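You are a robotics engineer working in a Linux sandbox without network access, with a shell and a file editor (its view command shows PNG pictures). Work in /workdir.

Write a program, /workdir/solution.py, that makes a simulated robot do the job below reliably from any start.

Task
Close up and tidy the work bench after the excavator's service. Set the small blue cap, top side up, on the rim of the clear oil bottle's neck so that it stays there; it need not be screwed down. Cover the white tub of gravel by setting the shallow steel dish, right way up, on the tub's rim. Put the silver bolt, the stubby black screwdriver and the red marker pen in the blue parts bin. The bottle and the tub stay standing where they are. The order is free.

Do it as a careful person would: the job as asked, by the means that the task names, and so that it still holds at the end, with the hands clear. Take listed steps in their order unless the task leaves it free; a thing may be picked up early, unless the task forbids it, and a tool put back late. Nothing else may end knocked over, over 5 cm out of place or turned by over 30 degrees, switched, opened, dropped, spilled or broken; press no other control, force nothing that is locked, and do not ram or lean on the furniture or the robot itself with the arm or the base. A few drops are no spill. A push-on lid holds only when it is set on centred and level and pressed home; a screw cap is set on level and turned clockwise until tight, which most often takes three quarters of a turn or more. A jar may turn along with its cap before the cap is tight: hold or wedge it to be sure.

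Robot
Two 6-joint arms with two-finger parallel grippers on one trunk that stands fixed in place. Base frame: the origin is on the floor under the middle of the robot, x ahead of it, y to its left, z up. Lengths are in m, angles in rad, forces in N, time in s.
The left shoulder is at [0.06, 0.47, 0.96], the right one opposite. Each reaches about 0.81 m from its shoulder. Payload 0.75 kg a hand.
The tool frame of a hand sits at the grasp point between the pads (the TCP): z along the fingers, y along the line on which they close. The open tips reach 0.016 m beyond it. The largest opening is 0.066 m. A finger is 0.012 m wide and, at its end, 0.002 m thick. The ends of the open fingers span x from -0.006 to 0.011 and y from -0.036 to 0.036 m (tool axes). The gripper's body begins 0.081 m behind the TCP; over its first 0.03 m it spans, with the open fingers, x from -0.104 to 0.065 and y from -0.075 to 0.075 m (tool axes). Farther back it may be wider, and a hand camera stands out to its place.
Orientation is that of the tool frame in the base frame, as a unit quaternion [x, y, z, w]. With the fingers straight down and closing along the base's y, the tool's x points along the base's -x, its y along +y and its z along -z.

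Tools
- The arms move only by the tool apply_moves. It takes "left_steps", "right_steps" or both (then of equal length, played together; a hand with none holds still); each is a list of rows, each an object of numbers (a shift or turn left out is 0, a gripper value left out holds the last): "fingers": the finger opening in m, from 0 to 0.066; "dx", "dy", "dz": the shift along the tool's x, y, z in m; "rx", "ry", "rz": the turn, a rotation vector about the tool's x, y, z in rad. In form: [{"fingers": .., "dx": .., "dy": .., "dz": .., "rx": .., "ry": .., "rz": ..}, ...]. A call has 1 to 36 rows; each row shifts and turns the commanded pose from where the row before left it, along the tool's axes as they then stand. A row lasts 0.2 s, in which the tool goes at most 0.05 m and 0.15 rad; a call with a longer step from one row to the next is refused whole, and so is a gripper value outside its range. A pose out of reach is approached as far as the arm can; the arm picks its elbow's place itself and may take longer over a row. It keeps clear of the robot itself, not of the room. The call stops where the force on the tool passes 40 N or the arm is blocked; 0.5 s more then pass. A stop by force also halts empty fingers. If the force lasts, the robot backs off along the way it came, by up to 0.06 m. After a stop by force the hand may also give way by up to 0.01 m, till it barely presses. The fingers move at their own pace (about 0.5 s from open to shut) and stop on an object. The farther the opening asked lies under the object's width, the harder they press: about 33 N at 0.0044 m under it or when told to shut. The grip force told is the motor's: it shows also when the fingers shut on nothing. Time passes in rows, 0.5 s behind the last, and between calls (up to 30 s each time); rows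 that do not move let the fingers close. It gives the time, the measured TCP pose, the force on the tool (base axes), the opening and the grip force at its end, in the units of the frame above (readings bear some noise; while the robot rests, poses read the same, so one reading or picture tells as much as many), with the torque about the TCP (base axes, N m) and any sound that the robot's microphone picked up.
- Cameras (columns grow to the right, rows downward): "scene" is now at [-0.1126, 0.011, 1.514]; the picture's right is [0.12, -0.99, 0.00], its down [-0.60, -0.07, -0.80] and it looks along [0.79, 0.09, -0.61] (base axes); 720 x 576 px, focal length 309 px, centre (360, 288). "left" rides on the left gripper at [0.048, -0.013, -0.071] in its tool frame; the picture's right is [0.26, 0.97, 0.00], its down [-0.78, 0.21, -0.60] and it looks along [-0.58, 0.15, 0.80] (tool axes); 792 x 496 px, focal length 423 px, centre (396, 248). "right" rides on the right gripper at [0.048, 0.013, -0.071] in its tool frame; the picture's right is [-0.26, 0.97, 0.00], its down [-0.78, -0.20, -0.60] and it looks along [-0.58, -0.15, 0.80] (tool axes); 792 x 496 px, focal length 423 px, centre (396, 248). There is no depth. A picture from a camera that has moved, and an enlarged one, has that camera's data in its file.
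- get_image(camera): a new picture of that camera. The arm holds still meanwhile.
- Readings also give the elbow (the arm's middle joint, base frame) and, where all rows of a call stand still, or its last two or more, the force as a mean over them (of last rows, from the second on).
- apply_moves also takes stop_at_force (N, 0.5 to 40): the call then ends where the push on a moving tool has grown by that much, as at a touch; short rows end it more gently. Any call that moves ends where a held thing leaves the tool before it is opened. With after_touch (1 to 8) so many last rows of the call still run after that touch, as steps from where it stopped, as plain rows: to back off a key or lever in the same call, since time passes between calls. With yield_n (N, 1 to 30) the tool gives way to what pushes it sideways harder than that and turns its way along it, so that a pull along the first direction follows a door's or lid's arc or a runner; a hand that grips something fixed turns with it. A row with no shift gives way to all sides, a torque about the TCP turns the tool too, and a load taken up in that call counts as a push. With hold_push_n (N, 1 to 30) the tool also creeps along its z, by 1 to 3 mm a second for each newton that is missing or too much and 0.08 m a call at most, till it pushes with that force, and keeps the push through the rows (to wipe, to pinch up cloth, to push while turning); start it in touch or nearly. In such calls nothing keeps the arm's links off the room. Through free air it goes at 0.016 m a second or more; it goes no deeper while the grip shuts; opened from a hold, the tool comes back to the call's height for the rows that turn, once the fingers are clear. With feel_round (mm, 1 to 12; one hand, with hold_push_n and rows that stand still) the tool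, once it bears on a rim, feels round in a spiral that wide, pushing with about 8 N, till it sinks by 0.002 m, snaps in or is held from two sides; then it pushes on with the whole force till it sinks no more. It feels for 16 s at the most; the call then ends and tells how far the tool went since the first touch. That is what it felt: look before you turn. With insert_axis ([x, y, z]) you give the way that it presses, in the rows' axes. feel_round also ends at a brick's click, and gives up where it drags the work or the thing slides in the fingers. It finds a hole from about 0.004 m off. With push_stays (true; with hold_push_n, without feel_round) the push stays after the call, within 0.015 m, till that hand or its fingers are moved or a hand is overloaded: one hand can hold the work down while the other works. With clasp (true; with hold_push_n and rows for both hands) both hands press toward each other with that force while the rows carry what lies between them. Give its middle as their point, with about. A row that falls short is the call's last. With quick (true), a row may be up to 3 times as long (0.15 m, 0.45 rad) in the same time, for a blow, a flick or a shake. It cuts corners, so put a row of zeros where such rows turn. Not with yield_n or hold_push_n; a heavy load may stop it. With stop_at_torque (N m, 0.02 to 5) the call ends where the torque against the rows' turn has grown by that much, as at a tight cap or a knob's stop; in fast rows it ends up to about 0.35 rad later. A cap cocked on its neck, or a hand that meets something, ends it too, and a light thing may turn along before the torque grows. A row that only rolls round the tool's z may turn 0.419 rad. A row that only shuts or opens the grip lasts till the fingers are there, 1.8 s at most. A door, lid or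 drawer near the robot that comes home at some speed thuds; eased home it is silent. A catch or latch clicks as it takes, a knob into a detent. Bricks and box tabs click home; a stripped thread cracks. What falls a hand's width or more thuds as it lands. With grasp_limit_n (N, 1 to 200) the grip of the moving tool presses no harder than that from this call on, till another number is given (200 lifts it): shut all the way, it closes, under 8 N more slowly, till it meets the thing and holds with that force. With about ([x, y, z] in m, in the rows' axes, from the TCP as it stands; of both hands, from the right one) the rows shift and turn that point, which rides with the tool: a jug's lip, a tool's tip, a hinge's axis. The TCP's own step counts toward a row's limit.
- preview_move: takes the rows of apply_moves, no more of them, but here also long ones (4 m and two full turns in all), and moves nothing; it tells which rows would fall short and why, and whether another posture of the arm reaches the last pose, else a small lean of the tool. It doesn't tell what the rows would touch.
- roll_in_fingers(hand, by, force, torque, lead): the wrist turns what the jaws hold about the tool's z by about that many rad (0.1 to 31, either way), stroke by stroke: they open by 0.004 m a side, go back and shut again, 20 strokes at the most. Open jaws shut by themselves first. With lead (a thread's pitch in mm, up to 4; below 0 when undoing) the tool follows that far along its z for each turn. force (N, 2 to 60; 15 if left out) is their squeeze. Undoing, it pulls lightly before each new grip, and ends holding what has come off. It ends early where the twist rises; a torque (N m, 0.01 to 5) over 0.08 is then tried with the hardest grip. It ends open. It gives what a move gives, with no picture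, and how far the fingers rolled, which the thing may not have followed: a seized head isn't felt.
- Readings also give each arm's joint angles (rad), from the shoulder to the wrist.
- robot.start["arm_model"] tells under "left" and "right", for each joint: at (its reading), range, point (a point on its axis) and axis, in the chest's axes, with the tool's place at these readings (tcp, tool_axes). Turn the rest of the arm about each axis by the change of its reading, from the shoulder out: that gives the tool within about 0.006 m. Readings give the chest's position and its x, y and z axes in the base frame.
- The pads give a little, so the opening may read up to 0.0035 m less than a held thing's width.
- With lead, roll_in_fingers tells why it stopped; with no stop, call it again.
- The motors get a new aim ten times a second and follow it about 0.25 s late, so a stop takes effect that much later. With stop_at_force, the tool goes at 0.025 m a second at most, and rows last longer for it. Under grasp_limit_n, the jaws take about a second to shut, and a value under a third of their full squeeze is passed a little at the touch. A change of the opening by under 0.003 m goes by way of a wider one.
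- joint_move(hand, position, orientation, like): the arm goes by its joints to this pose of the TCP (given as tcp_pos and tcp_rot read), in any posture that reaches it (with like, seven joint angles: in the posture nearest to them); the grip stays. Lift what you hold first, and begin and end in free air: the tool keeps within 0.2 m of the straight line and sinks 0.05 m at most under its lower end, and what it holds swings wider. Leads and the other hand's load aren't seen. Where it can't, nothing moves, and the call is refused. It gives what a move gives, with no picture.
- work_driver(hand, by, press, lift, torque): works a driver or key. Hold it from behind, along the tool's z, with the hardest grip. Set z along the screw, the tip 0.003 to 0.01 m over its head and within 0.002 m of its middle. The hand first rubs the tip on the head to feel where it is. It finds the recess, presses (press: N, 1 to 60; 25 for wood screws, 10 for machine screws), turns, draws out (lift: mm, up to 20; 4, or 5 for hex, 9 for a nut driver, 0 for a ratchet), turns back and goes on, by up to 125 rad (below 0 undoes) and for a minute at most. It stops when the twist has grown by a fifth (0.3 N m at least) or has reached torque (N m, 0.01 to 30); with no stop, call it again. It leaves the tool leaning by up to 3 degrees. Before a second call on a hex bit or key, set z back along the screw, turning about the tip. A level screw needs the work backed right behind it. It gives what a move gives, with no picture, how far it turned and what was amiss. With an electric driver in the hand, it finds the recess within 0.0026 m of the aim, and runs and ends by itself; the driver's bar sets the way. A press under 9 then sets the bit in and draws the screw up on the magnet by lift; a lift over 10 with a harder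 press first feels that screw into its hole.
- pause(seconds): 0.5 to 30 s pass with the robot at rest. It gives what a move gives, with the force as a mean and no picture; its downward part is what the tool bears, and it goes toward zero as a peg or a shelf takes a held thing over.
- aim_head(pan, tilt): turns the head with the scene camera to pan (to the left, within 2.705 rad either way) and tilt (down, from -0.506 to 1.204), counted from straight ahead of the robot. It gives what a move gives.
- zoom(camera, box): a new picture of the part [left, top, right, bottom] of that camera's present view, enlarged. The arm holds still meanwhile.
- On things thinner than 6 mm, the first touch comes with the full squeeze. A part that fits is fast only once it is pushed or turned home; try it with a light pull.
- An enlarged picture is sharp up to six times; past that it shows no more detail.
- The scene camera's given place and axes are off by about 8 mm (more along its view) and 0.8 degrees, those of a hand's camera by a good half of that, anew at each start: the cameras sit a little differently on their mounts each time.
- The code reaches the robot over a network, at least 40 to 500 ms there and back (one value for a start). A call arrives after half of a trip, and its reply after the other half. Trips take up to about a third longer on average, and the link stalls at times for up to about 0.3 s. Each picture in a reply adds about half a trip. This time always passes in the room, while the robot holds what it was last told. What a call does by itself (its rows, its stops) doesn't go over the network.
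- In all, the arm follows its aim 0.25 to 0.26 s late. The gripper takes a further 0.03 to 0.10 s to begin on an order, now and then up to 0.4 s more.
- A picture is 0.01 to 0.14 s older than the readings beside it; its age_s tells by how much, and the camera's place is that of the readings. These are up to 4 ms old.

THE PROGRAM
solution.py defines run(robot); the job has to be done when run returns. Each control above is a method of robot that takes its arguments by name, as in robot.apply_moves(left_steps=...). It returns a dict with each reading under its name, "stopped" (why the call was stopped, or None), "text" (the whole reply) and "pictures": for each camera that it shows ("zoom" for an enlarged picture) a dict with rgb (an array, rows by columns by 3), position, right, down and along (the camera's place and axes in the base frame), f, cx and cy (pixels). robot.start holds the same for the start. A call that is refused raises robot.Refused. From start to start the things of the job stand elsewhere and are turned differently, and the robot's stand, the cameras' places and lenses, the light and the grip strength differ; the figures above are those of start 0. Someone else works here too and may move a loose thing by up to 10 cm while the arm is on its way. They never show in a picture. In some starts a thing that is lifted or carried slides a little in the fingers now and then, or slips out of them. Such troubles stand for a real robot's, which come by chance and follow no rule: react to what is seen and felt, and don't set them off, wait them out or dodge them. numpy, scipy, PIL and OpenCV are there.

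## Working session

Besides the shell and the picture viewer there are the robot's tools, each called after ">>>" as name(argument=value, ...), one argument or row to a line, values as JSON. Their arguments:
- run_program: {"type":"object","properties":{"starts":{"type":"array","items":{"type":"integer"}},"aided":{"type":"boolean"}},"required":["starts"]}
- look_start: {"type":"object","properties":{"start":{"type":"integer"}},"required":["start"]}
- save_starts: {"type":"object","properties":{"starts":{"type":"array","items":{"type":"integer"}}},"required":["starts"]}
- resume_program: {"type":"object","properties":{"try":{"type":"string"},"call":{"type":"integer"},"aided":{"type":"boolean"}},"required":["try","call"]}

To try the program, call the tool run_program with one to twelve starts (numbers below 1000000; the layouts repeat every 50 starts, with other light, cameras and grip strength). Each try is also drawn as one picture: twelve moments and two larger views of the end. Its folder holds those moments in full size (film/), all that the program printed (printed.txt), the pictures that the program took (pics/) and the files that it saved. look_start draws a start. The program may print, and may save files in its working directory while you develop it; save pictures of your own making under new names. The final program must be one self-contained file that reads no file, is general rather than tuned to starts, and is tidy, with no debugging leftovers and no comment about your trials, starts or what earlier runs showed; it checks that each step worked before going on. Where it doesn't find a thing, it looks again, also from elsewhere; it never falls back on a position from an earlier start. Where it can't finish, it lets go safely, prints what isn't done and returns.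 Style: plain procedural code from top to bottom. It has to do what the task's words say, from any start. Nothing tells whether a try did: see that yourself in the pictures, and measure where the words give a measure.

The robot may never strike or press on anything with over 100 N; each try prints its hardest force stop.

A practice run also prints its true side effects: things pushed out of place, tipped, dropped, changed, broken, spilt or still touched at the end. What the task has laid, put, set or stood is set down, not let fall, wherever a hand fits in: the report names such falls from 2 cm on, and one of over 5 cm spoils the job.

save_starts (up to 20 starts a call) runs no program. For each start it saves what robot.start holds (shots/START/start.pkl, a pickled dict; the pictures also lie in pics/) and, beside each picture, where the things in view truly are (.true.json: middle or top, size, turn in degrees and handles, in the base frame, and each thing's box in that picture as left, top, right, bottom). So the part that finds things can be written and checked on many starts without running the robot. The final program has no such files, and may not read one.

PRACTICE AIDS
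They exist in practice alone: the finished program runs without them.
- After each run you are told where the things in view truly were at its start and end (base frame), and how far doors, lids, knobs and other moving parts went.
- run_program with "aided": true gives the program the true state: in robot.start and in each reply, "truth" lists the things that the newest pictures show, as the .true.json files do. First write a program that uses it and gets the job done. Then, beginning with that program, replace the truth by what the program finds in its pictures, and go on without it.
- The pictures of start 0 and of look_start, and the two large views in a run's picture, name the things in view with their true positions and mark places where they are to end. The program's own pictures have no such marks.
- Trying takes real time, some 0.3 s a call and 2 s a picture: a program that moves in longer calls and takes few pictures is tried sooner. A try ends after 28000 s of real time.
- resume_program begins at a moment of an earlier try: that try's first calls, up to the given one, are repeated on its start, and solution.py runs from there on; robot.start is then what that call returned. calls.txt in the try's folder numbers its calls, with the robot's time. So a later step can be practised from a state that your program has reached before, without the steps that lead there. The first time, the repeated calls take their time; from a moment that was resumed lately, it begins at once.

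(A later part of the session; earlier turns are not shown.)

```bash
cd /workdir/dev; cat parts/50_see.py parts/55_track.py
```

```text
# ---------------------------------------------------------------- finding things in pictures
# A thing is known by its outline and by spots of colour, given here in millimetres. A guessed pose
# is scored by how well both fit a picture; parts that are hidden count neither for nor against it.

BLUE, OTHER, RED, AMBER, WHITE, DARK, GLINT, BLACK, PLAIN = range(2, 11)
UNDECIDED = 0.3
PASS_MARK = {"bin": 0.27, "tub": 0.17, "dish": 0.25, "bottle": 0.15, "cap": 0.38,
             "marker": 0.35, "screwdriver": 0.17, "bolt": 0.2}


def hoop(height, radius, faces=(90, -90), count=20):
    """A round edge: points, tangents and the normals of its two faces, tilted up by these degrees."""
    outward = ring(1, 0, count)
    normals = [outward * np.cos(tilt) + [0, 0, np.sin(tilt)] for tilt in np.radians(faces)]
    return np.stack([ring(radius / 1000, height / 1000, count), np.cross([0, 0, 1], outward), *normals], 1)


def crease(start, end, faces=((0, 0, 1), (0, 0, -1)), count=5):
    """A straight edge, in the same form as a hoop."""
    points = np.linspace(start, end, 2 * count + 1)[1::2] / 1000
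    along = np.subtract(end, start) / length(np.subtract(end, start))
    return np.stack(np.broadcast_arrays(points, along, *np.array(faces)), 1)


def looks(grain, edges, flanks, spots, lying=False):
    """Flanks are (height, radius, height, radius, count). Spots are (colour, x, y, z, way toward the camera)."""
    sides = [(*point, (r1 - r0) / (h1 - h0)) for h0, r0, h1, r1, count in flanks
             for point in np.linspace((h0, r0), (h1, r1), count) / 1000]
    return SimpleNamespace(edges=np.vstack(edges).astype(np.float32), sides=np.float32(sides).reshape(-1, 3),
                           colours=np.array(spots)[:, 0].astype(int), spots=np.float32(spots)[:, 1:] / 1000,
                           grain=grain / 1000, frame=spin(Y, np.pi / 2 * lying))


def bin_looks(a=115.5, b=72.5, a0=112.5, b0=70.5, top=125):
    down = (0, 0, -1)
    edges = [crease((-a, -b, top), (-a, b, top), count=9), crease((111, -60, 63.5), (111, 60, 63.5), count=9)]
    for side in (1, -1):
        edges += [crease((-a, side * b, top), (a, side * b, top), count=12),
                  crease((-a0, side * b0, 0), (a0, side * b0, 0), (down, (0, side, 0)), 8),
                  crease((side * a0, -b0, 0), (side * a0, b0, 0), (down, (side, 0, 0)))]
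        edges += [crease((end * a0, side * b0, 0), (end * a, side * b, top), ((end, 0, 0), (0, side, 0)))
                  for end in (1, -1)]
    spots = [(BLUE, x, y, z, 0) for x in (-100, 0, 100) for y, z in ((-68, 110), (68, 110), (-60, 15), (60, 15))]
    return looks(8, edges, [], [(BLUE, 0, 0, 40, 0), (BLUE, -110, 0, 110, 0)] + spots)


TOP, BOTTOM, BAND = (0, 90), (0, -90), (0, 0)
LOOKS = {
    "bin": bin_looks(),
    "tub": looks(5, [hoop(85, 58.4, count=40), hoop(0, 49.7, BOTTOM, 24)], [(10, 51.3, 75, 57, 5)],
                 [(WHITE, 0, 0, *spot) for spot in ((70, 0), (25, 52), (55, 55), (80, -50))]),
    "dish": looks(5, [hoop(41.5, 74.9, count=48), hoop(14, 62.3, (155, 155), 28), hoop(10.5, 63, (-20, -20), 32)], [],
                  [(WHITE, 0, 0, *spot) for spot in ((30, 0), (14, -40), (30, -68), (42, 50))]
                  + [(WHITE, *point, 0) for point in ring(55, 40, 4)]),
    "bottle": looks(3, [hoop(171.6, 17.1, count=24), hoop(188, 14, count=6), hoop(5, 33, BOTTOM, 12)],
                    [(15, 32.7, 110, 32.7, 6), (140, 28, 160, 18, 2)],
                    [(AMBER, 0, 0, *spot) for spot in ((100, 0), (90, -15), (12, 32))]
                    + [(BLUE, 0, 0, 171, 16), (BLUE, 0, 0, 171, 15)]),
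    "cap": looks(3, [hoop(15.7, 16.6, TOP, 28), hoop(0, 16.5, BOTTOM, 28)], [(4, 17.2, 12, 17.2, 2)],
                 [(BLUE, 0, 0, 16, 0), (BLUE, 0, 0, 6, 16)] + [(BLUE, *point, 0) for point in ring(11, 16, 4)]
                 + [(OTHER, *point, 0) for point in ring(32, 8, 4)]),
    "marker": looks(4, [hoop(-67.5, 7.8, BOTTOM, 10), hoop(-59.7, 8.5, BAND, 10), hoop(18.8, 8.7, BAND, 10),
                        hoop(67.7, 7, TOP, 10)], [(-56, 8.5, 14, 8.5, 9), (26, 8.8, 62, 9.2, 5)],
                    [(WHITE, 0, 0, place, 8.5) for place in (0, -25, -50, 12)]
                    + [(RED, 0, 0, place, 8.5) for place in (-64, 26, 44, 60)], lying=True),
    "screwdriver": looks(3, [hoop(-43.2, 15, BAND, 14), hoop(3.1, 12.9, TOP, 14), hoop(32.4, 1.5, BAND, 4)],
                         [(-40, 17.6, -22, 17.5, 5), (-17, 16.5, -8, 14.2, 3), (9, 1.7, 30, 1.7, 4), (36, 2.2, 43, 1.6, 2)],
                         [(DARK, 0, 0, place, 13) for place in (-4, -15, -26, -37)]
                         + [(GLINT, 0, 0, 19, 0), (GLINT, 0, 0, 28, 0), (BLACK, 0, 0, 39, 0)], lying=True),
    "bolt": looks(2.5, [hoop(-28.3, 8.4, BOTTOM, 12), hoop(-21.8, 8.4, TOP, 12), hoop(29.1, 4, TOP, 8)],
                  [(-16, 3.3, 25, 3.3, 9)],
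                  [(GLINT, 0, 0, place, 0) for place in (0, -14, 12, 23)]
                  + [(PLAIN, 6, y, place, 0) for y, place in ((-17, 5), (17, 5), (0, 48), (0, -50))], lying=True)}


def ramp(values, low, high):
    return np.clip((values - low) / (high - low), 0, 1)


def screen(world, view, name):
    """For each pixel, how far away the nearest arm part or other thing is."""
    solids = [carried(pose, solid) for other, pose in world.things.items() if other != name
              for solid in (BIN_WALLS if other == "bin" else [HULLS[other]])]
    for hand, (joints, gap) in view.postures.items():
        arm = world.arms[hand]
        tool = true_tool(arm, joints)
        finger = FINGER + [0, gap / 2, 0]
        solids += [carried(tool, finger), carried(tool, finger * [1, -1, 1])]
        if arm is not view.arm:
            solids += [carried(tool, part) for part in HAND_PARTS]
            solids += [carried(frame, LINK) for frame in arm_frames(hand, joints + arm.error[:6])[:2]]
    depth = np.full(view.rgb.shape[:2], 9, np.float32)
    for points in sorted(solids, key=lambda points: -length(points.mean(0) - view.pose[:3, 3])):
        ahead = points[(points - view.pose[:3, 3]) @ view.pose[:3, Z] > 0.004]
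        if len(ahead) > 2:
            corners = np.clip(project(view, ahead), -9999, 9999).round().astype(np.int32)
            cv2.fillConvexPoly(depth, cv2.convexHull(corners), float(length(points.mean(0) - view.pose[:3, 3])))
    return cv2.copyMakeBorder(cv2.erode(depth, np.ones((3, 3)))[1:-1, 1:-1], 1, 1, 1, 1, cv2.BORDER_CONSTANT, value=0)


def window(world, view, name, points, grain):
    """The part of a view round these points at about a grain to the pixel, with maps of edges and colours."""
    distance = length(points - view.pose[:3, 3])
    ahead = (points - view.pose[:3, 3]) @ view.pose[:3, Z] > 0.3 * distance
    if not ahead.any():
        return None
    scale = min(np.median(distance[ahead]) / (view.f * grain), 1.0)
    pixels = project(view, points[ahead])
    low, high = np.clip([pixels.min(0) - 9 / scale, pixels.max(0) + 9 / scale], 0, view.rgb.shape[1::-1]).astype(int)
    if np.min(high - low) * scale < 16:
        return None
    if view.bench is None:
        view.bench = bench_colour(view, view.arm.bench if view.arm else world.bench)
    part = SimpleNamespace(**vars(view))
    part.rgb = cv2.resize(view.rgb[low[1]:high[1], low[0]:high[0]], None, fx=scale, fy=scale, interpolation=cv2.INTER_AREA)
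    part.f, part.centre = view.f * scale, (view.centre - low + 0.5) * scale - 0.5
    part.depth = screen(world, part, name)
    colour = np.log(cv2.GaussianBlur(part.rgb.astype(np.float32), (0, 0), 0.6) + 8) - np.float32(view.bench)
    across, down = cv2.Sobel(colour, -1, 1, 0) / 8, cv2.Sobel(colour, -1, 0, 1) / 8
    xx, yy, xy = (cv2.transform(term, np.ones((1, 3)) / 3) for term in (across * across, down * down, across * down))
    energy = xx + yy
    norm = np.sqrt((energy + 1e-7) * (cv2.dilate(energy, np.ones((5, 5))) + 0.025 ** 2))
    red, green, blue = cv2.split(colour)
    light, warmth = (red + green + blue) / 3, red - blue
    relief = light - cv2.GaussianBlur(light, (0, 0), max(4, 0.003 / grain))
    neutral = 1 - ramp(np.abs(warmth - 0.05), 0.17, 0.3)
    part.maps = {0: (xx - yy) / norm, 1: 2 * xy / norm,
                 BLUE: ramp(-warmth, 0.08, 0.3),
                 OTHER: 1 - ramp(-warmth, 0.08, 0.3),
                 RED: ramp(red - np.maximum(green, blue), 0.2, 0.45),
                 AMBER: ramp(warmth, 0.12, 0.25) * (1 - ramp(red - green, 0.3, 0.45)),
                 WHITE: neutral * np.maximum(ramp(warmth, 0, 0.08) * ramp(light, -0.45, -0.2), ramp(light, 0.15, 0.35)),
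                 DARK: neutral * ramp(warmth, 0, 0.08) * ramp(-light, 0.05, 0.25),
                 GLINT: neutral * ramp(relief, 0.03, 0.17),
                 BLACK: ramp(-relief, 0.08, 0.3),
                 PLAIN: 1 - ramp(np.sqrt(energy), 0.03, 0.08)}
    return part


def evidence(name, view, poses, edges=True):
    """How well each pose fits a window by colour and by outline (above 0 is in favour), and the share in sight."""
    model = LOOKS[name]
    local = (np.linalg.inv(view.pose) @ poses @ model.frame).astype(np.float32)
    eye = -np.einsum("nij,ni->nj", local[:, :3, :3], local[:, :3, 3])
    away = np.maximum(length(eye[:, :2]), 1e-3)[:, None, None]
    toward = eye[:, None] * np.float32([1, 1, 0]) / away

    def lookup(points):
        seen = carried(local, points)
        pixels = np.float32(view.centre) + np.float32(view.f) * seen[..., :2] / np.maximum(seen[..., 2:], 1e-3)
        return seen, pixels, sample(view.depth, pixels) > length(seen)

    _, pixels, visible = lookup(model.spots[:, :3] + toward * model.spots[:, 3:])
    fit = np.zeros(visible.shape)
    for colour in set(model.colours):
        fit[:, model.colours == colour] = sample(view.maps[colour], pixels[:, model.colours == colour])
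    colour_score = np.mean((fit - 0.5) * visible, 1)
    DEBUG[5:] = [pixels, fit, visible]
    if not edges:
        return colour_score, visible.mean(1), None
    points, tangents = (np.broadcast_to(model.edges[:, k], (len(poses), len(model.edges), 3)) for k in (0, 1))
    facing = np.maximum(*(eye @ model.edges[:, k].T - np.sum(model.edges[:, 0] * model.edges[:, k], 1)
                          for k in (2, 3))) > 0
    height, radius, slope = model.sides.T[..., None]
    lean = np.clip((radius + slope * (eye[:, None, 2:] - height)) / away, -1, 1)
    upward = np.float32([0, 0, 1])
    for side in (1, -1):
        outward = lean * toward + side * np.sqrt(1 - lean ** 2) * np.cross(upward, toward)
        points = np.concatenate([points, outward * radius + upward * height], 1)
        tangents = np.concatenate([tangents, outward * slope + upward], 1)
        facing = np.concatenate([facing, np.abs(lean[..., 0]) < 1], 1)
    seen, pixels, visible = lookup(points)
    tangents = tangents @ np.swapaxes(local[:, :3, :3], 1, 2)
    u, v = (tangents[..., k] * seen[..., Z] - tangents[..., Z] * seen[..., k] for k in (X, Y))
    fit = -(sample(view.maps[0], pixels) * (u * u - v * v) + sample(view.maps[1], pixels) * 2 * u * v) / (u * u + v * v + 1e-12)
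    share = (visible & facing) / np.maximum(facing.sum(1, keepdims=True), 1)
    DEBUG[:5] = [pixels, 0, fit, visible & facing, points]
    return colour_score, share.sum(1), np.sum((np.maximum(fit, 0) - UNDECIDED) * share, 1)


DEBUG = [0] * 8


def widened(points, margin):
    return (points[:, None] + margin * np.vstack([np.eye(3), -np.eye(3)[:2]])).reshape(-1, 3)


def windows(world, views, name, pose, margin, grain):
    points = widened(carried(pose, HULLS[name]), margin)
    return [part for part in (window(world, view, name, points, grain) for view in views) if part]


def score(name, parts, poses, colour_weight=0.5):
    total = np.zeros(len(poses))
    for part in parts:
        colour, _, outline = evidence(name, part, poses)
        total += outline + colour_weight * colour
    return total


def refine(world, name, views, pose, spread, grains=(0.003, 0.0015, 0.0008), pivot=np.eye(4)):
    """The best pose near this one; spread is how far it may be off, in the axes of the pivot."""
    spread = np.array(spread, float)
    step, width = np.zeros(6), spread.copy()
    back = np.linalg.inv(pivot)
    for grain in grains:
        parts = windows(world, views, name, pose @ pivot @ nudge(step) @ back, 0.005 + 3 * width[:3].max(), grain)
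        for _ in range(3):
            steps = step + width * world.random.normal(size=(160, 6)) * (np.arange(160) > 0)[:, None]
            fit = score(name, parts, pose @ pivot @ nudge(steps) @ back, colour_weight=0.1)
            fit -= 0.004 * np.sum((steps / (spread + 1e-9)) ** 2, 1)
            best = steps[np.argsort(-fit)[:12]]
            step, width = best[:4].mean(0), 0.7 * best.std(0) + 0.3 * width
    return pose @ pivot @ nudge(step) @ back


def merit(world, name, views, pose):
    """By how much a pose fits better than it has to, and how many whole views of the thing that rests on."""
    total = share = 0.0
    for part in windows(world, views, name, pose, 0.02, LOOKS[name].grain / 3):
        colour, seen, outline = evidence(name, part, pose[None])
        total, share = total + outline[0] + 0.5 * colour[0], share + seen[0]
    return total - PASS_MARK[name] * share, share


def level_spread(name, spread):
    return spread * np.array([1, 1, 0, 0, 0, (name not in ROUND) / HULLS[name][:, X].max()])


def slide(world, name, views, pose, spread):
    """Refine the pose of a thing that lies or stands still: it can only shift sideways and turn."""
    grain = LOOKS[name].grain
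    grains = [max(spread, grain / 2), max(spread / 2, grain / 3), grain / 4]
    return refine(world, name, views, pose, level_spread(name, spread), grains, np.linalg.inv(resting(name)))


def support(world, places):
    """The height of what a small thing would lie on at these places."""
    return BENCH + BIN_FLOOR * over_bin(world, shift(*places.T))


def laid_down(world, name, poses):
    """How a thing will lie once it is let go from each of these poses."""
    places = shift(*poses[:, :2, 3].T, support(world, poses[:, :3, 3]))
    return places @ spin(Z, np.arctan2(poses[:, 1, X], poses[:, 0, X])) @ resting(name)


def room_to_lie(world, name, poses):
    return clearance(world, carried(poses, HULLS[name]), (name, "bin"), None)


def distinct(poses, apart, count):
    """The first few poses that differ from each other in place or heading."""
    kept = []
    while len(poses) and len(kept) < count:
        kept.append(poses[0])
        poses = poses[(length(poses[:, :3, 3] - poses[0, :3, 3]) > apart) | (poses[:, :3, X] @ poses[0, :3, X] < 0.8)]
    return np.array(kept)


def guesses(world, name, view, around, reach):
    """The few poses within reach of a point that fit this view best."""
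    model, step, size = LOOKS[name], 1.3 * LOOKS[name].grain, HULLS[name].max(0)
    places = lattice(*(np.arange(max(middle - reach, low), min(middle + reach, high), step)
                       for middle, (low, high) in zip(around, BENCH_SPAN)), BENCH).reshape(-1, 3)
    places = places[shows_bench(view, places)]
    coarse, fine = (window(world, view, name, widened(places[::11], size.max()), grain)
                    for grain in (model.grain, model.grain / 2))
    if coarse is None:
        return []
    if name in GOALS:
        places[:, Z] = support(world, places)
    keys = places + carried(resting(name) @ model.frame, model.spots[:1, :3])
    pixels = project(coarse, keys)
    places = places[(sample(coarse.maps[model.colours[0]], pixels) > 0.3)
                    & (sample(coarse.depth, pixels) > length(keys - view.pose[:3, 3]))]
    if not len(places):
        return []
    turns = 1 if name in ROUND else int(4 * size[X] / model.grain)
    poses = shift(*places.T)[:, None] @ (spin(Z, np.arange(turns) * 2 * np.pi / turns) @ resting(name))
    poses = poses.reshape(-1, 4, 4)
    colours = [evidence(name, coarse, batch, False)[0] for batch in np.array_split(poses, len(poses) // 20000 + 1)]
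    poses = poses[np.argsort(-np.concatenate(colours))[:8000]]
    poses = distinct(poses[np.argsort(-score(name, [coarse], poses))], 2 * step, 100)
    jitter = world.random.normal(size=(60, 6)) * level_spread(name, 0.6 * step)
    poses = (poses[:, None] @ (np.linalg.inv(resting(name)) @ nudge(jitter) @ resting(name))).reshape(-1, 4, 4)
    return distinct(poses[np.argsort(-score(name, [fine], poses))], 4 * step, 3)


# ---------------------------------------------------------------- keeping track of the things
# world.things holds the last known poses; world.lost names the things that are no longer there.

def in_bin(world, name):
    pose = world.things[name]
    held = any(arm.load == name for arm in world.arms.values())
    return name != "bin" and not held and pose[2, 3] < BENCH + BIN_HEIGHT and over_bin(world, pose)


def seat_of(world, base):
    return shift(*world.things[base][:3, 3]) @ shift(z=SEAT_HEIGHT[base])


def bases_under(world, name):
    return [base for base in SEAT_HEIGHT if base in world.things
            and length(world.things[name][:3, 3] - seat_of(world, base)[:3, 3]) < 0.04]


def is_done(world, name):
    base = GOALS[name]
    if name in world.lost or base not in world.things:
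        return False
    if base == "bin":
        return in_bin(world, name)
    pose = world.things[name]
    aside, above, tilt = SEAT_TOLERANCE[name]
    offset = pose[:3, 3] - seat_of(world, base)[:3, 3]
    return length(offset[:2]) < aside and abs(offset[Z]) < above and pose[2, Z] > np.cos(tilt)


def settle_on(world, name, pose):
    """Take a thing's new pose; what is in the bin goes with it."""
    if name == "bin" and name in world.things:
        for other in [other for other in GOALS if other in world.things and in_bin(world, other)]:
            world.things[other] = pose @ np.linalg.inv(world.things[name]) @ world.things[other]
    world.things[name] = pose
    world.lost.discard(name)


def best_guess(world, name, views, poses):
    """The best of these rough poses after refining them, and its merit."""
    marks = np.array([merit(world, name, views, pose) for pose in poses]).reshape(-1, 2)
    ratings = marks[:, 0] / np.maximum(marks[:, 1], 0.5)
    poses = [slide(world, name, views, pose, LOOKS[name].grain)
             for pose, rating in zip(poses, ratings) if rating > ratings.max() - 0.2]
    return max(((pose, merit(world, name, views, pose)[0]) for pose in poses),
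               key=lambda pair: pair[1], default=(np.eye(4), -np.inf))


def search(world, name, views, least=0.15):
    """Look for a thing all over the bench, in one view after the other, and check it against all."""
    for view in views:
        pose, mark = best_guess(world, name, views, guesses(world, name, view, (0.5, 0.0), 1.0))
        if mark > least:
            settle_on(world, name, pose)
            return


def best_of(world, name, views, options):
    """Of pairs of a pose and a handicap, the pose that fits best after its handicap."""
    return max(options, key=lambda option: merit(world, name, views, option[0])[0] - option[1])[0]


def track(world, name, views, closely):
    """Check that a thing is still in its place, or else follow it to a place near by."""
    pose = world.things[name]
    mark, share = merit(world, name, views, pose)
    if not closely and (share < 0.45 or mark > 0.1 * share or in_bin(world, name)):
        return
    if share > 0.2:
        options = [(pose, 0), (slide(world, name, views, pose, 0.001), 0.015),
                   (slide(world, name, views, pose, 0.7 * LOOKS[name].grain), 0.08)]
        if name in GOALS and bases_under(world, name):
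            spread = [0.003, 0.003, 0.004, 0.1, 0.1, 0]
            options += [(refine(world, name, views, shift(z=rise) @ pose, spread), 0.08) for rise in (0, 0.007)]
        pose = best_of(world, name, views, options)
        mark, share = merit(world, name, views, pose)
    stowed = name in GOALS and GOALS[name] == "bin" and is_done(world, name)
    nearby = [guess for view in views for guess in guesses(world, name, view, pose[:2, 3], 0.125)]
    other, other_mark = best_guess(world, name, views, nearby)
    if other_mark > max(mark + 0.15, 0.25 if stowed and not over_bin(world, other) else 0.08):
        settle_on(world, name, other)
    elif mark > (0.08 if name in world.lost else -0.15 * share):
        settle_on(world, name, pose)
    elif mark < -0.1 - 0.8 * PASS_MARK[name] * share and not stowed:
        world.lost.add(name)


def track_load(world, arm, views):
    """Measure how the held thing lies in the fingers; it may have shifted or swung."""
    name, tool = arm.load, tool_now(arm)
    pivot = np.linalg.inv(arm.load_pose) @ shift(x=PAD_MIDDLE, z=0.008)
    pose = tool @ arm.load_pose
    if name == "dish":
        spread, widths = [0.003, 0.001, 0.002, 0.05, 0.08, 0.05], ((0.3, 0.005), (1.0, 0.02), (2.0, 0.05))
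    else:
        spread, widths = [0.003, 0.001, 0.002, 0.015, 0.08, 0.02], ((0.3, 0.02), (1.3, 0.09))
    options = [(refine(world, name, views, pose, np.multiply(spread, wider), pivot=pivot), handicap)
               for wider, handicap in widths]
    world.things[name] = best_of(world, name, views, [(pose, 0)] + options)
    arm.load_pose = np.linalg.inv(tool) @ world.things[name]


def look(world, arm, name):
    """Picture a thing from the hand and from the head, and bring all that is in sight up to date."""
    hand = hand_view(world, arm)
    register(world, hand, 8)
    if arm.load:
        world.things[arm.load] = tool_now(arm) @ arm.load_pose
    points = np.vstack([widened(carried(world.things[name], HULLS[name]), 0.11),
                        widened(tool_now(arm)[None, :3, 3], 0.06)])
    views = [scene_close_up(world, points), hand]
    if arm.load:
        track_load(world, arm, views)
    for other in LOOKS:
        if other in world.things and other != arm.load and (other == name or other not in world.lost):
            track(world, other, views, other == name)
    if name in world.lost:
        raise Setback(f"the {name} is not where it was expected")
```

```bash
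cd /workdir/dev; cat parts/60_plan.py parts/70_move.py; cat tail_capx.py; cat tail_log.py; cat capstat.py
```

```text
# ---------------------------------------------------------------- planning
# Grips and ways of setting down are each described by a few values in -1..1, which are then
# searched for the least strain.

def way_to_grip(width, room, depth, bite, span, pitch, roll, twist=np.eye(4), handicap=0.0):
    """A grip by the width between the pads, the free room at each pad, how far the tips may and should go
    below the line of contact, the range of places along the thing, and the largest pitch and roll.

    With a twist, the fingers come at an angle to the thing and turn it into line as they shut."""
    return SimpleNamespace(width=width, room=room, depth=depth, bite=bite, span=span, pitch=pitch, roll=roll,
                           twist=twist, handicap=handicap)


SKEWS = spin(Z, np.array([0.6, -0.6]))
GRIPS = {"cap": [way_to_grip(0.034, 0.008, 0.007, 0.007, (-4, 4), 0.85, 0.0)],
         "dish": [way_to_grip(0.004, 0.011, 0.012, 0.012, (-4, 4), 0.75, 0.0),
                  way_to_grip(0.004, 0.015, 0.012, 0.012, (-4, 4), 0.75, 0.0, spin(X, -0.4), 2.0)],
         "marker": [way_to_grip(0.017, 0.006, 0.0075, 0.0075, (-0.045, 0.045), 0.8, 0.45)],
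         "screwdriver": [way_to_grip(0.035, 0.005, 0.014, 0.012, (-0.034, -0.024), 0.8, 0.55)]
         + [way_to_grip(0.035, 0.013, 0.014, 0.012, (-0.03, -0.024), 0.8, 0.55, skew, 3.0) for skew in SKEWS],
         "bolt": [way_to_grip(0.0095, 0.005, 0.006, 0.006, (-0.008, 0.004), 0.8, 0.4),
                  way_to_grip(0.058, 0.004, 0.0055, 0.0055, None, 0.8, 0.0, handicap=0.5)]
         + [way_to_grip(0.0095, 0.011, 0.006, 0.006, (-0.004, 0.004), 0.8, 0.4, skew, 2.0) for skew in SKEWS]}
BACK_OFF = 0.028
# Random values are raised to these powers, so that most first guesses are nearly level and low.
BIAS = np.array([1, 1, 3, 1, 1, 1, 1, 3, 3, 3])


def open_gap(grip):
    return min(grip.width + 2 * grip.room, FULL_GAP)


def grip_pose(name, grip, values):
    """From four values: the open tool's pose in the thing's frame, the thing's pose in the shut tool, and strains."""
    low, high = grip.span or (0, 0)
    place = low + (high - low) * (values[:, 0] + 1) / 2
    pitch, roll = values[:, 1] * grip.pitch, values[:, 2] * grip.roll
    if name == "cap":
        contact = spin(Z, place) @ shift(z=0.01)
    elif name == "dish":
        contact = spin(Z, place) @ shift(y=DISH_RADIUS - 0.002, z=DISH_HEIGHT) @ spin(X, -DISH_FLARE) @ shift(z=-0.011)
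    else:
        contact = shift(x=place) @ spin(Y, -np.arcsin(resting(name)[0, 2])) @ spin(Z, 0.0 if grip.span else np.pi / 2)
    bite = (grip.depth - (open_gap(grip) / 2 + 0.002) * np.abs(np.sin(roll))) / np.cos(roll)
    beyond = (np.minimum(bite, grip.bite) - 0.006 * np.abs(np.sin(pitch))) / np.cos(pitch)
    tool = (spin(X, roll) @ spin(Y, pitch) @ DOWN @ spin(Z, np.pi * (values[:, 3] > 0))
            @ shift(x=-PAD_MIDDLE, z=beyond - TIP))
    terms = [np.maximum(1 - (bite - 0.002) / (min(grip.depth, 0.009) - 0.002), 0), 0.5 * np.abs(values[:, 1]),
             np.abs(place) / 0.1 * (name == "marker")]
    return contact @ grip.twist @ tool, np.linalg.inv(contact @ tool), np.stack(terms, -1)


def backed_off(tool, distance=BACK_OFF):
    """The tool pose drawn back as nearly upward as open fingers can go past what lies between them."""
    upward = np.array([0, 0, 1]) - tool[..., :3, Y] * tool[..., 2:3, Y]
    return shift(*np.moveaxis(upward * distance / length(upward)[..., None], -1, 0)) @ tool


def visit_strains(world, arm, name, grip, tools, held=None, ignore=()):
    """The strains of being at these tool poses with open fingers, and of backing off from there."""
    terms = strains(world, arm, tools, open_gap(grip), None if held is None else name, held, (name, *ignore))
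    leaving = strains(world, arm, backed_off(tools), open_gap(grip), ignore=(name, *ignore))
    terms[:, :4] = np.maximum(terms[:, :4], leaving - [0.1, 0, 0, 0])
    sideways = ramp((tools @ arm.mount)[:, 2, Z], -0.7, 0.2)
    return np.c_[terms, sideways]


def set_down_pose(world, arm, name, grip, held, site, values):
    """The thing's pose when it is let go at a site, and the strains of that, from six values."""
    turned = spin(Z, 1.2 * np.pi * values[:, 0])
    if site in SEAT_HEIGHT:
        pose, terms = seat_of(world, site) @ turned, []
    elif site == "bench":
        area = world.free_area
        places = (area.min_bound + area.max_bound + values[:, 1:3] * (area.max_bound - area.min_bound)) / 2
        pose = shift(*places.T, BENCH) @ turned @ resting(name)
        outside = carried(pose, HULLS[name])[..., :2] @ area.equations[:, :2].T + area.equations[:, 2]
        terms = [np.maximum(1 + outside.max((1, 2)) / 0.01, 0), 2.0 * over_bin(world, pose)]
    else:
        pose = (world.things["bin"] @ shift(*(values[:, 1:3] * (BIN_HALF - 0.02)).T) @ turned
                @ spin(Y, 0.6 * values[:, 3]) @ spin(X, 0.9 * values[:, 4]))
        lowest = carried(pose, HULLS[name])[..., Z].min(-1)
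        tips = carried(pose @ np.linalg.inv(held), hand_points(open_gap(grip)))[..., Z].min(-1)
        pose = shift(z=BENCH + BIN_FLOOR + 0.002 + 0.04 * np.abs(values[:, 5]) - np.minimum(lowest, tips)) @ pose
        fall = pose[:, 2, 3] - BENCH - BIN_FLOOR - resting(name)[2, 3]
        room = room_to_lie(world, name, laid_down(world, name, pose))
        terms = [np.sqrt(np.maximum(fall, 0) / 0.038)] * 5 + [ramp(fall, 0.011, 0.019)] * 2
        terms += [np.maximum(fall / 0.02 - 0.9, 0)] + [ramp(-room, -0.008, 0.004)] * 4
    ignore = [site] if site in SEAT_HEIGHT else []
    return pose, np.column_stack([visit_strains(world, arm, name, grip, pose @ np.linalg.inv(held), held, ignore), *terms])


def optimise(terms_of, values, random, rounds, crowd=100):
    """Differential evolution from these first values; gives the best values, their cost and worst strain."""
    costs = cost_of(terms_of(values))
    best = np.argsort(costs)[:crowd]
    values, costs = values[best], costs[best]
    for _ in range(rounds):
        leader = values[np.argsort(costs)[random.integers(crowd // 5, size=crowd)]]
        a, b = values[random.integers(crowd, size=(2, crowd))]
        trial = values + random.uniform(0.2, 0.9, (crowd, 1)) * (leader - values + a - b)
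        trial = np.where(random.random(values.shape) < 0.85, np.clip(trial, -1, 1), values)
        trial_costs = cost_of(terms_of(trial))
        better = trial_costs < costs
        values[better], costs[better] = trial[better], trial_costs[better]
    best = values[[costs.argmin()]]
    return best, costs.min(), terms_of(best).max()


def scattered(world, values, count):
    return np.clip(values + world.random.normal(0, 0.03, (count, values.size)) * (np.arange(count) > 0)[:, None], -1, 1)


def plan_legs(world, name, legs):
    """The first leg of the easiest way to move a thing by these legs, each an arm, a grip and a site."""
    def terms_of(values):
        pose, terms = world.things[name], []
        for (arm, grip, site), part in zip(legs, np.split(values, len(legs), 1)):
            tool, held, grip_terms = grip_pose(name, grip, part[:, :4])
            terms += [grip_terms, visit_strains(world, arm, name, grip, pose @ tool, ignore=bases_under(world, name))]
            pose, end_terms = set_down_pose(world, arm, name, grip, held, site, part[:, 4:])
            terms.append(end_terms)
        return np.hstack(terms)

    first = world.random.uniform(-1, 1, (1500, 10 * len(legs))) ** np.tile(BIAS, len(legs))
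    if len(legs) == 1 and name in world.second_legs:
        first[:30] = scattered(world, world.second_legs[name], 30)
    values, cost, worst = optimise(terms_of, first, world.random, 70 * len(legs))
    arm, grip, site = legs[0]
    tool, held, _ = grip_pose(name, grip, values[:, :4])
    return SimpleNamespace(name=name, legs=legs, arm=arm, grip=grip, site=site, tool=tool[0], held=held[0],
                           ending=values[:, 4:10], rest=values[:, 10:], cost=cost + grip.handicap + 2 * (len(legs) - 1),
                           worst=worst, limit=max(worst, 1.03) + 0.12, terms=terms_of(values)[0])


def plan_move(world, name, limit):
    """A plan that takes a thing to its goal or, if that is too hard, to a better place on the bench."""
    def hands_near(thing):
        return [hand for hand in HANDS if length(world.things[thing][:2, 3] - SHOULDER[hand][:2]) < 0.84]

    goal, plans = GOALS[name], []
    for grip, by_bench in product(GRIPS[name], (False, True)):
        for first, last in product(hands_near(name), hands_near(goal)):
            if by_bench:
                legs = [(world.arms[first], grip, "bench"), (world.arms[last], GRIPS[name][0], goal)]
                plans.append(plan_legs(world, name, legs))
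            elif first == last:
                plans += [plan_legs(world, name, [(world.arms[first], grip, goal)]) for _ in range(2)]
        if any(plan.worst < 1.03 and plan.cost < 5 + grip.handicap for plan in plans):
            break
    else:
        plans += [plan_legs(world, name, plan.legs) for plan in sorted(plans, key=lambda plan: plan.cost)[:3] * 2]
    world.tried = plans
    best = min((plan for plan in plans if plan.worst < limit), key=lambda plan: plan.cost, default=None)
    if best and best.site == "bench":
        world.second_legs[name] = best.rest
    return best


def adapt_ending(world, plan):
    """Plan the setting down anew for how things lie now, keeping near the old plan if that can be."""
    arm, old = plan.arm, plan.ending

    def terms_of(values):
        terms = set_down_pose(world, arm, plan.name, plan.grip, arm.load_pose, plan.site, values)[1]
        return np.c_[terms, np.minimum(np.abs(values - old) / 0.15, 1) * 0.7]

    plan.ending, _, worst = optimise(terms_of, scattered(world, old, 200), world.random, 15)
    if worst > plan.limit - 0.05:
        plan.ending, _, worst = optimise(terms_of, world.random.uniform(-1, 1, (1500, 6)) ** BIAS[4:], world.random, 60)
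    if worst > plan.limit:
        raise Setback(f"the {plan.name} cannot be set down there with this grip")
    return set_down_pose(world, arm, plan.name, plan.grip, arm.load_pose, plan.site, plan.ending)[0][0]


# ---------------------------------------------------------------- getting about

PARK = np.array([0.0, -0.14, 1.39, 0.0, 1.9, 0.0])
MIRROR = {"left": np.ones(6), "right": np.array([-1, 1, 1, -1, 1, -1])}
# Postures of the left arm, all high above the things, that show the bench from many sides.
SURVEY = np.array([PARK,
                   [-0.1, 0.38, 0.8, -0.8, 1.92, -0.63],
                   [-0.5, 0.24, 1.03, 0.55, 1.35, -2.5],
                   [-0.78, -0.38, 1.62, 0.32, 1.42, 0.12],
                   [-0.95, 0.38, 0.8, 0.8, 2.04, 1.98],
                   [-0.5, 0.27, 0.99, -0.35, 1.22, 2.15],
                   [0.05, 0.05, 1.3, -0.6, 1.35, 2.75]])
CLIMB_STEP = 0.014
SIDESTEPS = lattice(*[(0, -1, 1)] * 5).reshape(-1, 5)


def lowest_point(arm, tool):
    points = hand_points(arm.gap)
    if arm.load:
        points = np.vstack([points, carried(arm.load_pose, HULLS[arm.load])])
    return carried(tool, points)[..., Z].min(-1)


def climb(world, arm, poses, level, ignore):
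    """Extend a list of tool poses upward to this level, leaning and sidestepping where that helps."""
    turns = nudge(np.c_[np.zeros((len(SIDESTEPS), 3)), 0.07 * SIDESTEPS[:, 2:]])
    while lowest_point(arm, poses[-1]) < level and len(poses) < 30:
        options = turns @ poses[-1]
        options[:, :3, 3] = poses[-1][:3, 3] + np.c_[0.008 * SIDESTEPS[:, :2], np.full(len(SIDESTEPS), CLIMB_STEP)]
        terms = strains(world, arm, options, arm.gap, arm.load, arm.load_pose, ignore, 0.03)
        poses.append(options[np.argmin(cost_of(terms) + 0.03 * np.abs(SIDESTEPS).sum(1))])


def through(arm, poses):
    return [joints for start, end in zip(poses, poses[1:]) for joints in straight(arm, start, end)]


def rise(world, arm, height, ignore=()):
    poses = [tool_now(arm)]
    climb(world, arm, poses, lowest_point(arm, poses[0]) + height, ignore)
    follow(world, arm, through(arm, poses), 0.07)


def joint_line(start, end):
    return np.linspace(start, end, int(np.abs(end - start).max() / 0.03) + 2)[1:]


def apart(one, other):
    """About how far the parts of the hand are from each other in two tool poses."""
    step = step_between(one, other)
    return length(step[..., :3]) + 0.08 * length(step[..., 3:])


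def route(world, arm, goal, ignore=()):
    """Joint readings that lead up from here, across at the lowest safe level and down to the goal."""
    up, down = [tool_now(arm)], [goal]
    lowest = min(max(lowest_point(arm, up[0]), lowest_point(arm, goal)), BENCH + BIN_HEIGHT + 0.04)
    for level in np.arange(lowest - CLIMB_STEP, BENCH + 0.3, CLIMB_STEP):
        climb(world, arm, up, level, ignore)
        climb(world, arm, down, level, ignore)
        across = joint_line(*joints_for(arm, np.array([up[-1], down[-1]])))
        tools = true_tool(arm, across)
        terms = strains(world, arm, tools, arm.gap, arm.load, arm.load_pose, room=0.04)
        floor = np.clip(level - 0.04, BENCH + 0.02, BENCH + 0.15)
        clear = terms[:, 2:].max() < 0.5 and lowest_point(arm, tools).min() > floor
        if clear or apart(up[-1], down[-1]) < 0.03:
            return np.array([*through(arm, up), *across, *through(arm, down[::-1])])
    raise Setback(f"the {arm.hand} arm has no free way")


def park(world, arm):
    if np.abs(arm.joints - PARK).max() > 0.1:
        follow(world, arm, route(world, arm, true_tool(arm, PARK)), 0.2)


def tour(world, postures):
    """Pictures from both hands in these postures, headed by one of the whole bench from the head."""
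    views = []
    for arm in world.arms.values():
        for joints in postures * MIRROR[arm.hand]:
            follow(world, arm, joint_line(arm.joints, joints), 0.22)
            views.append(hand_view(world, arm))
        follow(world, arm, joint_line(arm.joints, PARK), 0.22)
    return [bench_view(world)] + views


def survey(world):
    """Picture the bench from many sides, and calibrate cameras and arms."""
    arms = list(world.arms.values())
    world.robot.aim_head(pan=0.0, tilt=0.76)
    for arm in arms:
        follow(world, arm, joint_line(arm.joints, PARK), 0.2)
        set_fingers(world, arm, FULL_GAP)
    scene, *views = tour(world, SURVEY)
    world.bench_map, world.bench = bench_pattern(scene, MAP_GRID)[0], bench_colour(scene)
    for reach in (45, 6):
        for view in views:
            register(world, view, reach)
        if not all(arm.sightings for arm in arms):
            raise Setback("the hand cameras could not be matched to the bench")
        calibrate(world, arms, with_scene=True)
    scene.pose = scene_camera(world)
    for view in views:
        view.pose = hand_camera(view.arm, view.joints)
    for arm in arms:
        arm.bench = np.median([bench_colour(view) for view in views if view.arm is arm], 0)
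    return [scene] + views



# ======== development tail: logging only
import pickle, time
np.set_printoptions(precision=1, suppress=True, linewidth=200)
LOG = []; TRUTH = {}; FRESH = []; CLOCK = [0.0]; NOTES = open('notes.txt', 'w'); COUNT = [0]; T0 = [0]
def note(*a, loud=False):
    s = f'[{COUNT[0]} t={CLOCK[0]:.0f} c={time.process_time() - T0[0]:.0f}] ' + ' '.join(f'{x:.2f}' if isinstance(x, float) else str(x) for x in a)
    NOTES.write(s + '\n'); NOTES.flush()
    if loud: _print(s, flush=True)
_print = print
def print(*a): note(*a, loud=True)
class Spy:
    def __init__(s, r): s.r = r; s.start = r.start; s.Refused = r.Refused; s.take(r.start)
    def take(s, rep):
        if rep.get('pictures'):
            FRESH[:] = rep.get('truth', [])
            for t in FRESH: TRUTH[t['name']] = t
        CLOCK[0] = rep.get('time', CLOCK[0])
    def __getattr__(s, k):
        def f(**kw):
            rep = getattr(s.r, k)(**kw); s.take(rep); COUNT[0] += 1
            t = rep.get('text', '')
            if 'sound' in t or 'heard' in t or rep.get('stopped'): note('   TEXT', rep.get('stopped'), [l[:120] for l in t.split('\n') if 'sound' in l or 'heard' in l])
            return rep
        return f
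PENDING = []
def keep(world, tag):
    for view, truth, fresh, n in PENDING:
        d = dict(vars(view)); d['rgb'] = cv2.imencode('.png', view.rgb, [cv2.IMWRITE_PNG_COMPRESSION, 1])[1]
        d['arm'] = view.arm and view.arm.hand
        d.update(scene_given=world.scene_given, scene_error=world.scene_error, tag=tag, n=n, truth=truth, fresh=fresh, things=dict(world.things), before=dict(BEFORE), lost=set(world.lost), scene_bench=getattr(world, 'bench', None),
                 arms={h: dict(joints=view.postures[h][0], gap=view.postures[h][1], load=a.load, load_pose=a.load_pose, error=a.error, mount=a.mount, bench=a.bench) for h, a in world.arms.items()})
        LOG.append(d)
    PENDING.clear()
BEFORE = {}
def wrap(name, after=None, before=None):
    f = globals()[name]
    def g(*a, **k):
        if before: before(*a, **k)
        r = None
        try:
            r = f(*a, **k); return r
        finally:
            if after: after(r, *a, **k)
    globals()[name] = g
def pend(v, *a):
    if v is not None: PENDING.append((v, dict(TRUTH), [t['name'] for t in FRESH], COUNT[0]))
for _n in ('hand_view', 'scene_close_up', 'bench_view'): wrap(_n, pend)
def tr(n):
    return next((t for t in TRUTH.values() if NAMES.get(t['name']) == n), None)
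def centre(n, p): return (p @ shift(z=0 if n in RESTING else HULLS[n][:, 2].max() / 2))[:3, 3]
def err(w, n):
    t = tr(n)
    return '' if t is None else f"err {(centre(n, w.things[n]) - t['centre']) * 1000} z {t['centre'][2] * 1000:.0f} tilt {t['tilt']}"
def after_look(r, w, arm, name):
    views = [p[0] for p in PENDING]; keep(w, name)
    s = ''
    for n in dict.fromkeys([name] + [arm.load] * bool(arm.load)):
        R = [merit(w, n, [v], w.things[n]) for v in views]
        st = step_between(BEFORE[n], w.things[n]) if n != arm.load else step_between(BEFORE['lp'], arm.load_pose)
        s += f' | {n} ' + ' '.join('%.2f/%.1f' % x for x in R) + f' moved {length(st[:3]) * 1000:.1f}mm {np.degrees(length(st[3:])):.0f}d ' + err(w, n)
    for n in w.things:
        if n not in (name, arm.load) and n in BEFORE and apart(BEFORE[n], w.things[n]) > 0.004: s += f' | ALSO {n} {length((BEFORE[n] - w.things[n])[:3, 3]) * 1000:.0f}mm ' + err(w, n)
    note('  look', len(LOG) - 2, 'tcp', (tool_now(arm)[:3, 3] * 1000).round(), 'gap %.1f' % (arm.gap * 1000), s, w.lost or '')
def before_look(w, arm, name): BEFORE.clear(); BEFORE.update(w.things, lp=arm.load_pose)
wrap('look', after_look, before_look)
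wrap('survey', lambda r, w: keep(w, 'survey'))
wrap('take_stock', lambda r, w: (keep(w, 'stock'), note('stock', w.lost, {n: bool(is_done(w, n)) for n in GOALS})))
wrap('search', lambda r, w, n, views, *a: note(' search', n, n in w.lost and 'LOST' or '%.2f/%.1f ' % merit(w, n, views, w.things[n]) + err(w, n)))
wrap('plan_move', lambda p, w, n, lim: note('PLAN', n, *((p.arm.hand, p.site, 'g%d' % [g is p.grip for g in GRIPS[n]].index(True), 'cost', float(p.cost), 'worst', float(p.worst), 'lean', np.degrees(np.arccos(-(w.things[n] @ p.tool)[2, 2])).round()) if p else ('NONE', [(round(q.cost, 1), round(q.worst, 2), int(q.terms.argmax())) for q in w.tried]))))
wrap('settle', lambda r, w, arm, tool, *a: note('    settle', step_between(tool, tool_now(arm))[:3] * 1000))
wrap('set_fingers', lambda r, w, arm, gap: note('    fingers', '%.1f -> %.1f' % (gap * 1000, arm.gap * 1000)))
_run = run
def run(robot):
    T0[0] = time.process_time(); t1 = time.time()
    try:
        _run(Spy(robot))
    finally:
        pickle.dump(LOG, open('log.pkl', 'wb')); print('end: real', round(time.time() - t1), 'views', len(LOG))
def next_plan(world, tries):
    if tries['cap'] < 6 and 'cap' not in world.lost:
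        tries['cap'] += 1
        return plan_move(world, 'cap', 1.3)
wrap('move_straight', lambda r, w, arm, tool, speed=0: speed == 0.015 and note('    push', step_between(tool, tool_now(arm))[:3] * 1000))

# ======== development tail: logging only
import pickle, time
np.set_printoptions(precision=1, suppress=True, linewidth=200)
LOG = []; TRUTH = {}; FRESH = []; CLOCK = [0.0]; NOTES = open('notes.txt', 'w'); COUNT = [0]; T0 = [0]
def note(*a, loud=False):
    s = f'[{COUNT[0]} t={CLOCK[0]:.0f} c={time.process_time() - T0[0]:.0f}] ' + ' '.join(f'{x:.2f}' if isinstance(x, float) else str(x) for x in a)
    NOTES.write(s + '\n'); NOTES.flush()
    if loud: _print(s, flush=True)
_print = print
def print(*a): note(*a, loud=True)
class Spy:
    def __init__(s, r): s.r = r; s.start = r.start; s.Refused = r.Refused; s.take(r.start)
    def take(s, rep):
        if rep.get('pictures'):
            FRESH[:] = rep.get('truth', [])
            for t in FRESH: TRUTH[t['name']] = t
        CLOCK[0] = rep.get('time', CLOCK[0])
    def __getattr__(s, k):
        def f(**kw):
            rep = getattr(s.r, k)(**kw); s.take(rep); COUNT[0] += 1
            t = rep.get('text', '')
            if 'sound' in t or 'heard' in t or rep.get('stopped'): note('   TEXT', rep.get('stopped'), [l[:120] for l in t.split('\n') if 'sound' in l or 'heard' in l])
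            return rep
        return f
PENDING = []
def keep(world, tag):
    for view, truth, fresh, n in PENDING:
        d = dict(vars(view)); d['rgb'] = cv2.imencode('.png', view.rgb, [cv2.IMWRITE_PNG_COMPRESSION, 1])[1]
        d['arm'] = view.arm and view.arm.hand
        d.update(scene_given=world.scene_given, scene_error=world.scene_error, tag=tag, n=n, truth=truth, fresh=fresh, things=dict(world.things), before=dict(BEFORE), lost=set(world.lost), scene_bench=getattr(world, 'bench', None),
                 arms={h: dict(joints=view.postures[h][0], gap=view.postures[h][1], load=a.load, load_pose=a.load_pose, error=a.error, mount=a.mount, bench=a.bench) for h, a in world.arms.items()})
        LOG.append(d)
    PENDING.clear()
BEFORE = {}
def wrap(name, after=None, before=None):
    f = globals()[name]
    def g(*a, **k):
        if before: before(*a, **k)
        r = None
        try:
            r = f(*a, **k); return r
        finally:
            if after: after(r, *a, **k)
    globals()[name] = g
def pend(v, *a):
    if v is not None: PENDING.append((v, dict(TRUTH), [t['name'] for t in FRESH], COUNT[0]))
for _n in ('hand_view', 'scene_close_up', 'bench_view'): wrap(_n, pend)
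def tr(n):
    return next((t for t in TRUTH.values() if NAMES.get(t['name']) == n), None)
def centre(n, p): return (p @ shift(z=0 if n in RESTING else HULLS[n][:, 2].max() / 2))[:3, 3]
def err(w, n):
    t = tr(n)
    return '' if t is None else f"err {(centre(n, w.things[n]) - t['centre']) * 1000} z {t['centre'][2] * 1000:.0f} tilt {t['tilt']}"
def after_look(r, w, arm, name):
    views = [p[0] for p in PENDING]; keep(w, name)
    s = ''
    for n in dict.fromkeys([name] + [arm.load] * bool(arm.load)):
        R = [merit(w, n, [v], w.things[n]) for v in views]
        st = step_between(BEFORE[n], w.things[n]) if n != arm.load else step_between(BEFORE['lp'], arm.load_pose)
        s += f' | {n} ' + ' '.join('%.2f/%.1f' % x for x in R) + f' moved {length(st[:3]) * 1000:.1f}mm {np.degrees(length(st[3:])):.0f}d ' + err(w, n)
    for n in w.things:
        if n not in (name, arm.load) and n in BEFORE and apart(BEFORE[n], w.things[n]) > 0.004: s += f' | ALSO {n} {length((BEFORE[n] - w.things[n])[:3, 3]) * 1000:.0f}mm ' + err(w, n)
    note('  look', len(LOG) - 2, 'tcp', (tool_now(arm)[:3, 3] * 1000).round(), 'gap %.1f' % (arm.gap * 1000), s, w.lost or '')
def before_look(w, arm, name): BEFORE.clear(); BEFORE.update(w.things, lp=arm.load_pose)
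wrap('look', after_look, before_look)
wrap('survey', lambda r, w: keep(w, 'survey'))
wrap('take_stock', lambda r, w: (keep(w, 'stock'), note('stock', w.lost, {n: bool(is_done(w, n)) for n in GOALS})))
wrap('search', lambda r, w, n, views, *a: note(' search', n, n in w.lost and 'LOST' or '%.2f/%.1f ' % merit(w, n, views, w.things[n]) + err(w, n)))
wrap('plan_move', lambda p, w, n, lim: note('PLAN', n, *((p.arm.hand, p.site, 'g%d' % [g is p.grip for g in GRIPS[n]].index(True), 'cost', float(p.cost), 'worst', float(p.worst), 'lean', np.degrees(np.arccos(-(w.things[n] @ p.tool)[2, 2])).round()) if p else ('NONE', [(round(q.cost, 1), round(q.worst, 2), int(q.terms.argmax())) for q in w.tried]))))
wrap('settle', lambda r, w, arm, tool, *a: note('    settle', step_between(tool, tool_now(arm))[:3] * 1000))
wrap('set_fingers', lambda r, w, arm, gap: note('    fingers', '%.1f -> %.1f' % (gap * 1000, arm.gap * 1000)))
_run = run
def run(robot):
    T0[0] = time.process_time(); t1 = time.time()
    try:
        _run(Spy(robot))
    finally:
        pickle.dump(LOG, open('log.pkl', 'wb')); print('end: real', round(time.time() - t1), 'views', len(LOG))
exec(open('/workdir/dev/replay.py').read())
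import os,re
np.set_printoptions(precision=1,floatmode='fixed',sign=' ')
for run in [os.path.basename(p) for pat in sys.argv[1:] for p in sorted(glob.glob('/workdir/runs/'+pat))]:
    L=readlog(run); N=open(f'/workdir/runs/{run}/notes.txt').read().split('\n'); print(run)
    for k,l in enumerate(N):
        if 'fingers 50.0' in l and ('settle' in N[k-1] or 'push' in N[k-1]):
            j=k-1
            while 'look' not in N[j]: j-=1
            if 'bottle' not in N[j]: continue
            i=int(re.search(r'look (\d+)',N[j])[1]); v=L[i]; a=SimpleNamespace(hand=v.hand,**v.arms[v.hand]); T=tool_now(a)[:3,:3]
            e=(centre('cap',v.things['cap'])-tr(v,'cap')['centre'])-(centre('bottle',v.things['bottle'])-tr(v,'bottle')['centre'])
            S=[T@np.array(re.search(r'\[([^\]]*)\]$',x)[1].split(),float) for x in N[j+1:k]]
            n=L[i+2]; off=np.subtract(tr(n,'cap')['centre'],tr(n,'bottle')['centre'])*1000
            true=-e*1000+sum(S[-2:] if 'push' in N[k-1] else S[-1:])
            print(f' {i:3d} est err',e*1000,'res',*S,'=> off %.1f'%length(true[:2]),true[:2],'tilt',tr(v,'cap')['tilt'],'yaw',(tr(v,'cap')['yaw']-tr(v,'bottle')['yaw'])%360,'lean %.0f'%np.degrees(np.arccos(-T[2,2])),'y',T[:2,1],'->',tr(n,'cap')['tilt'],off[:2] if tr(n,'cap')['tilt']>2 else '')
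```

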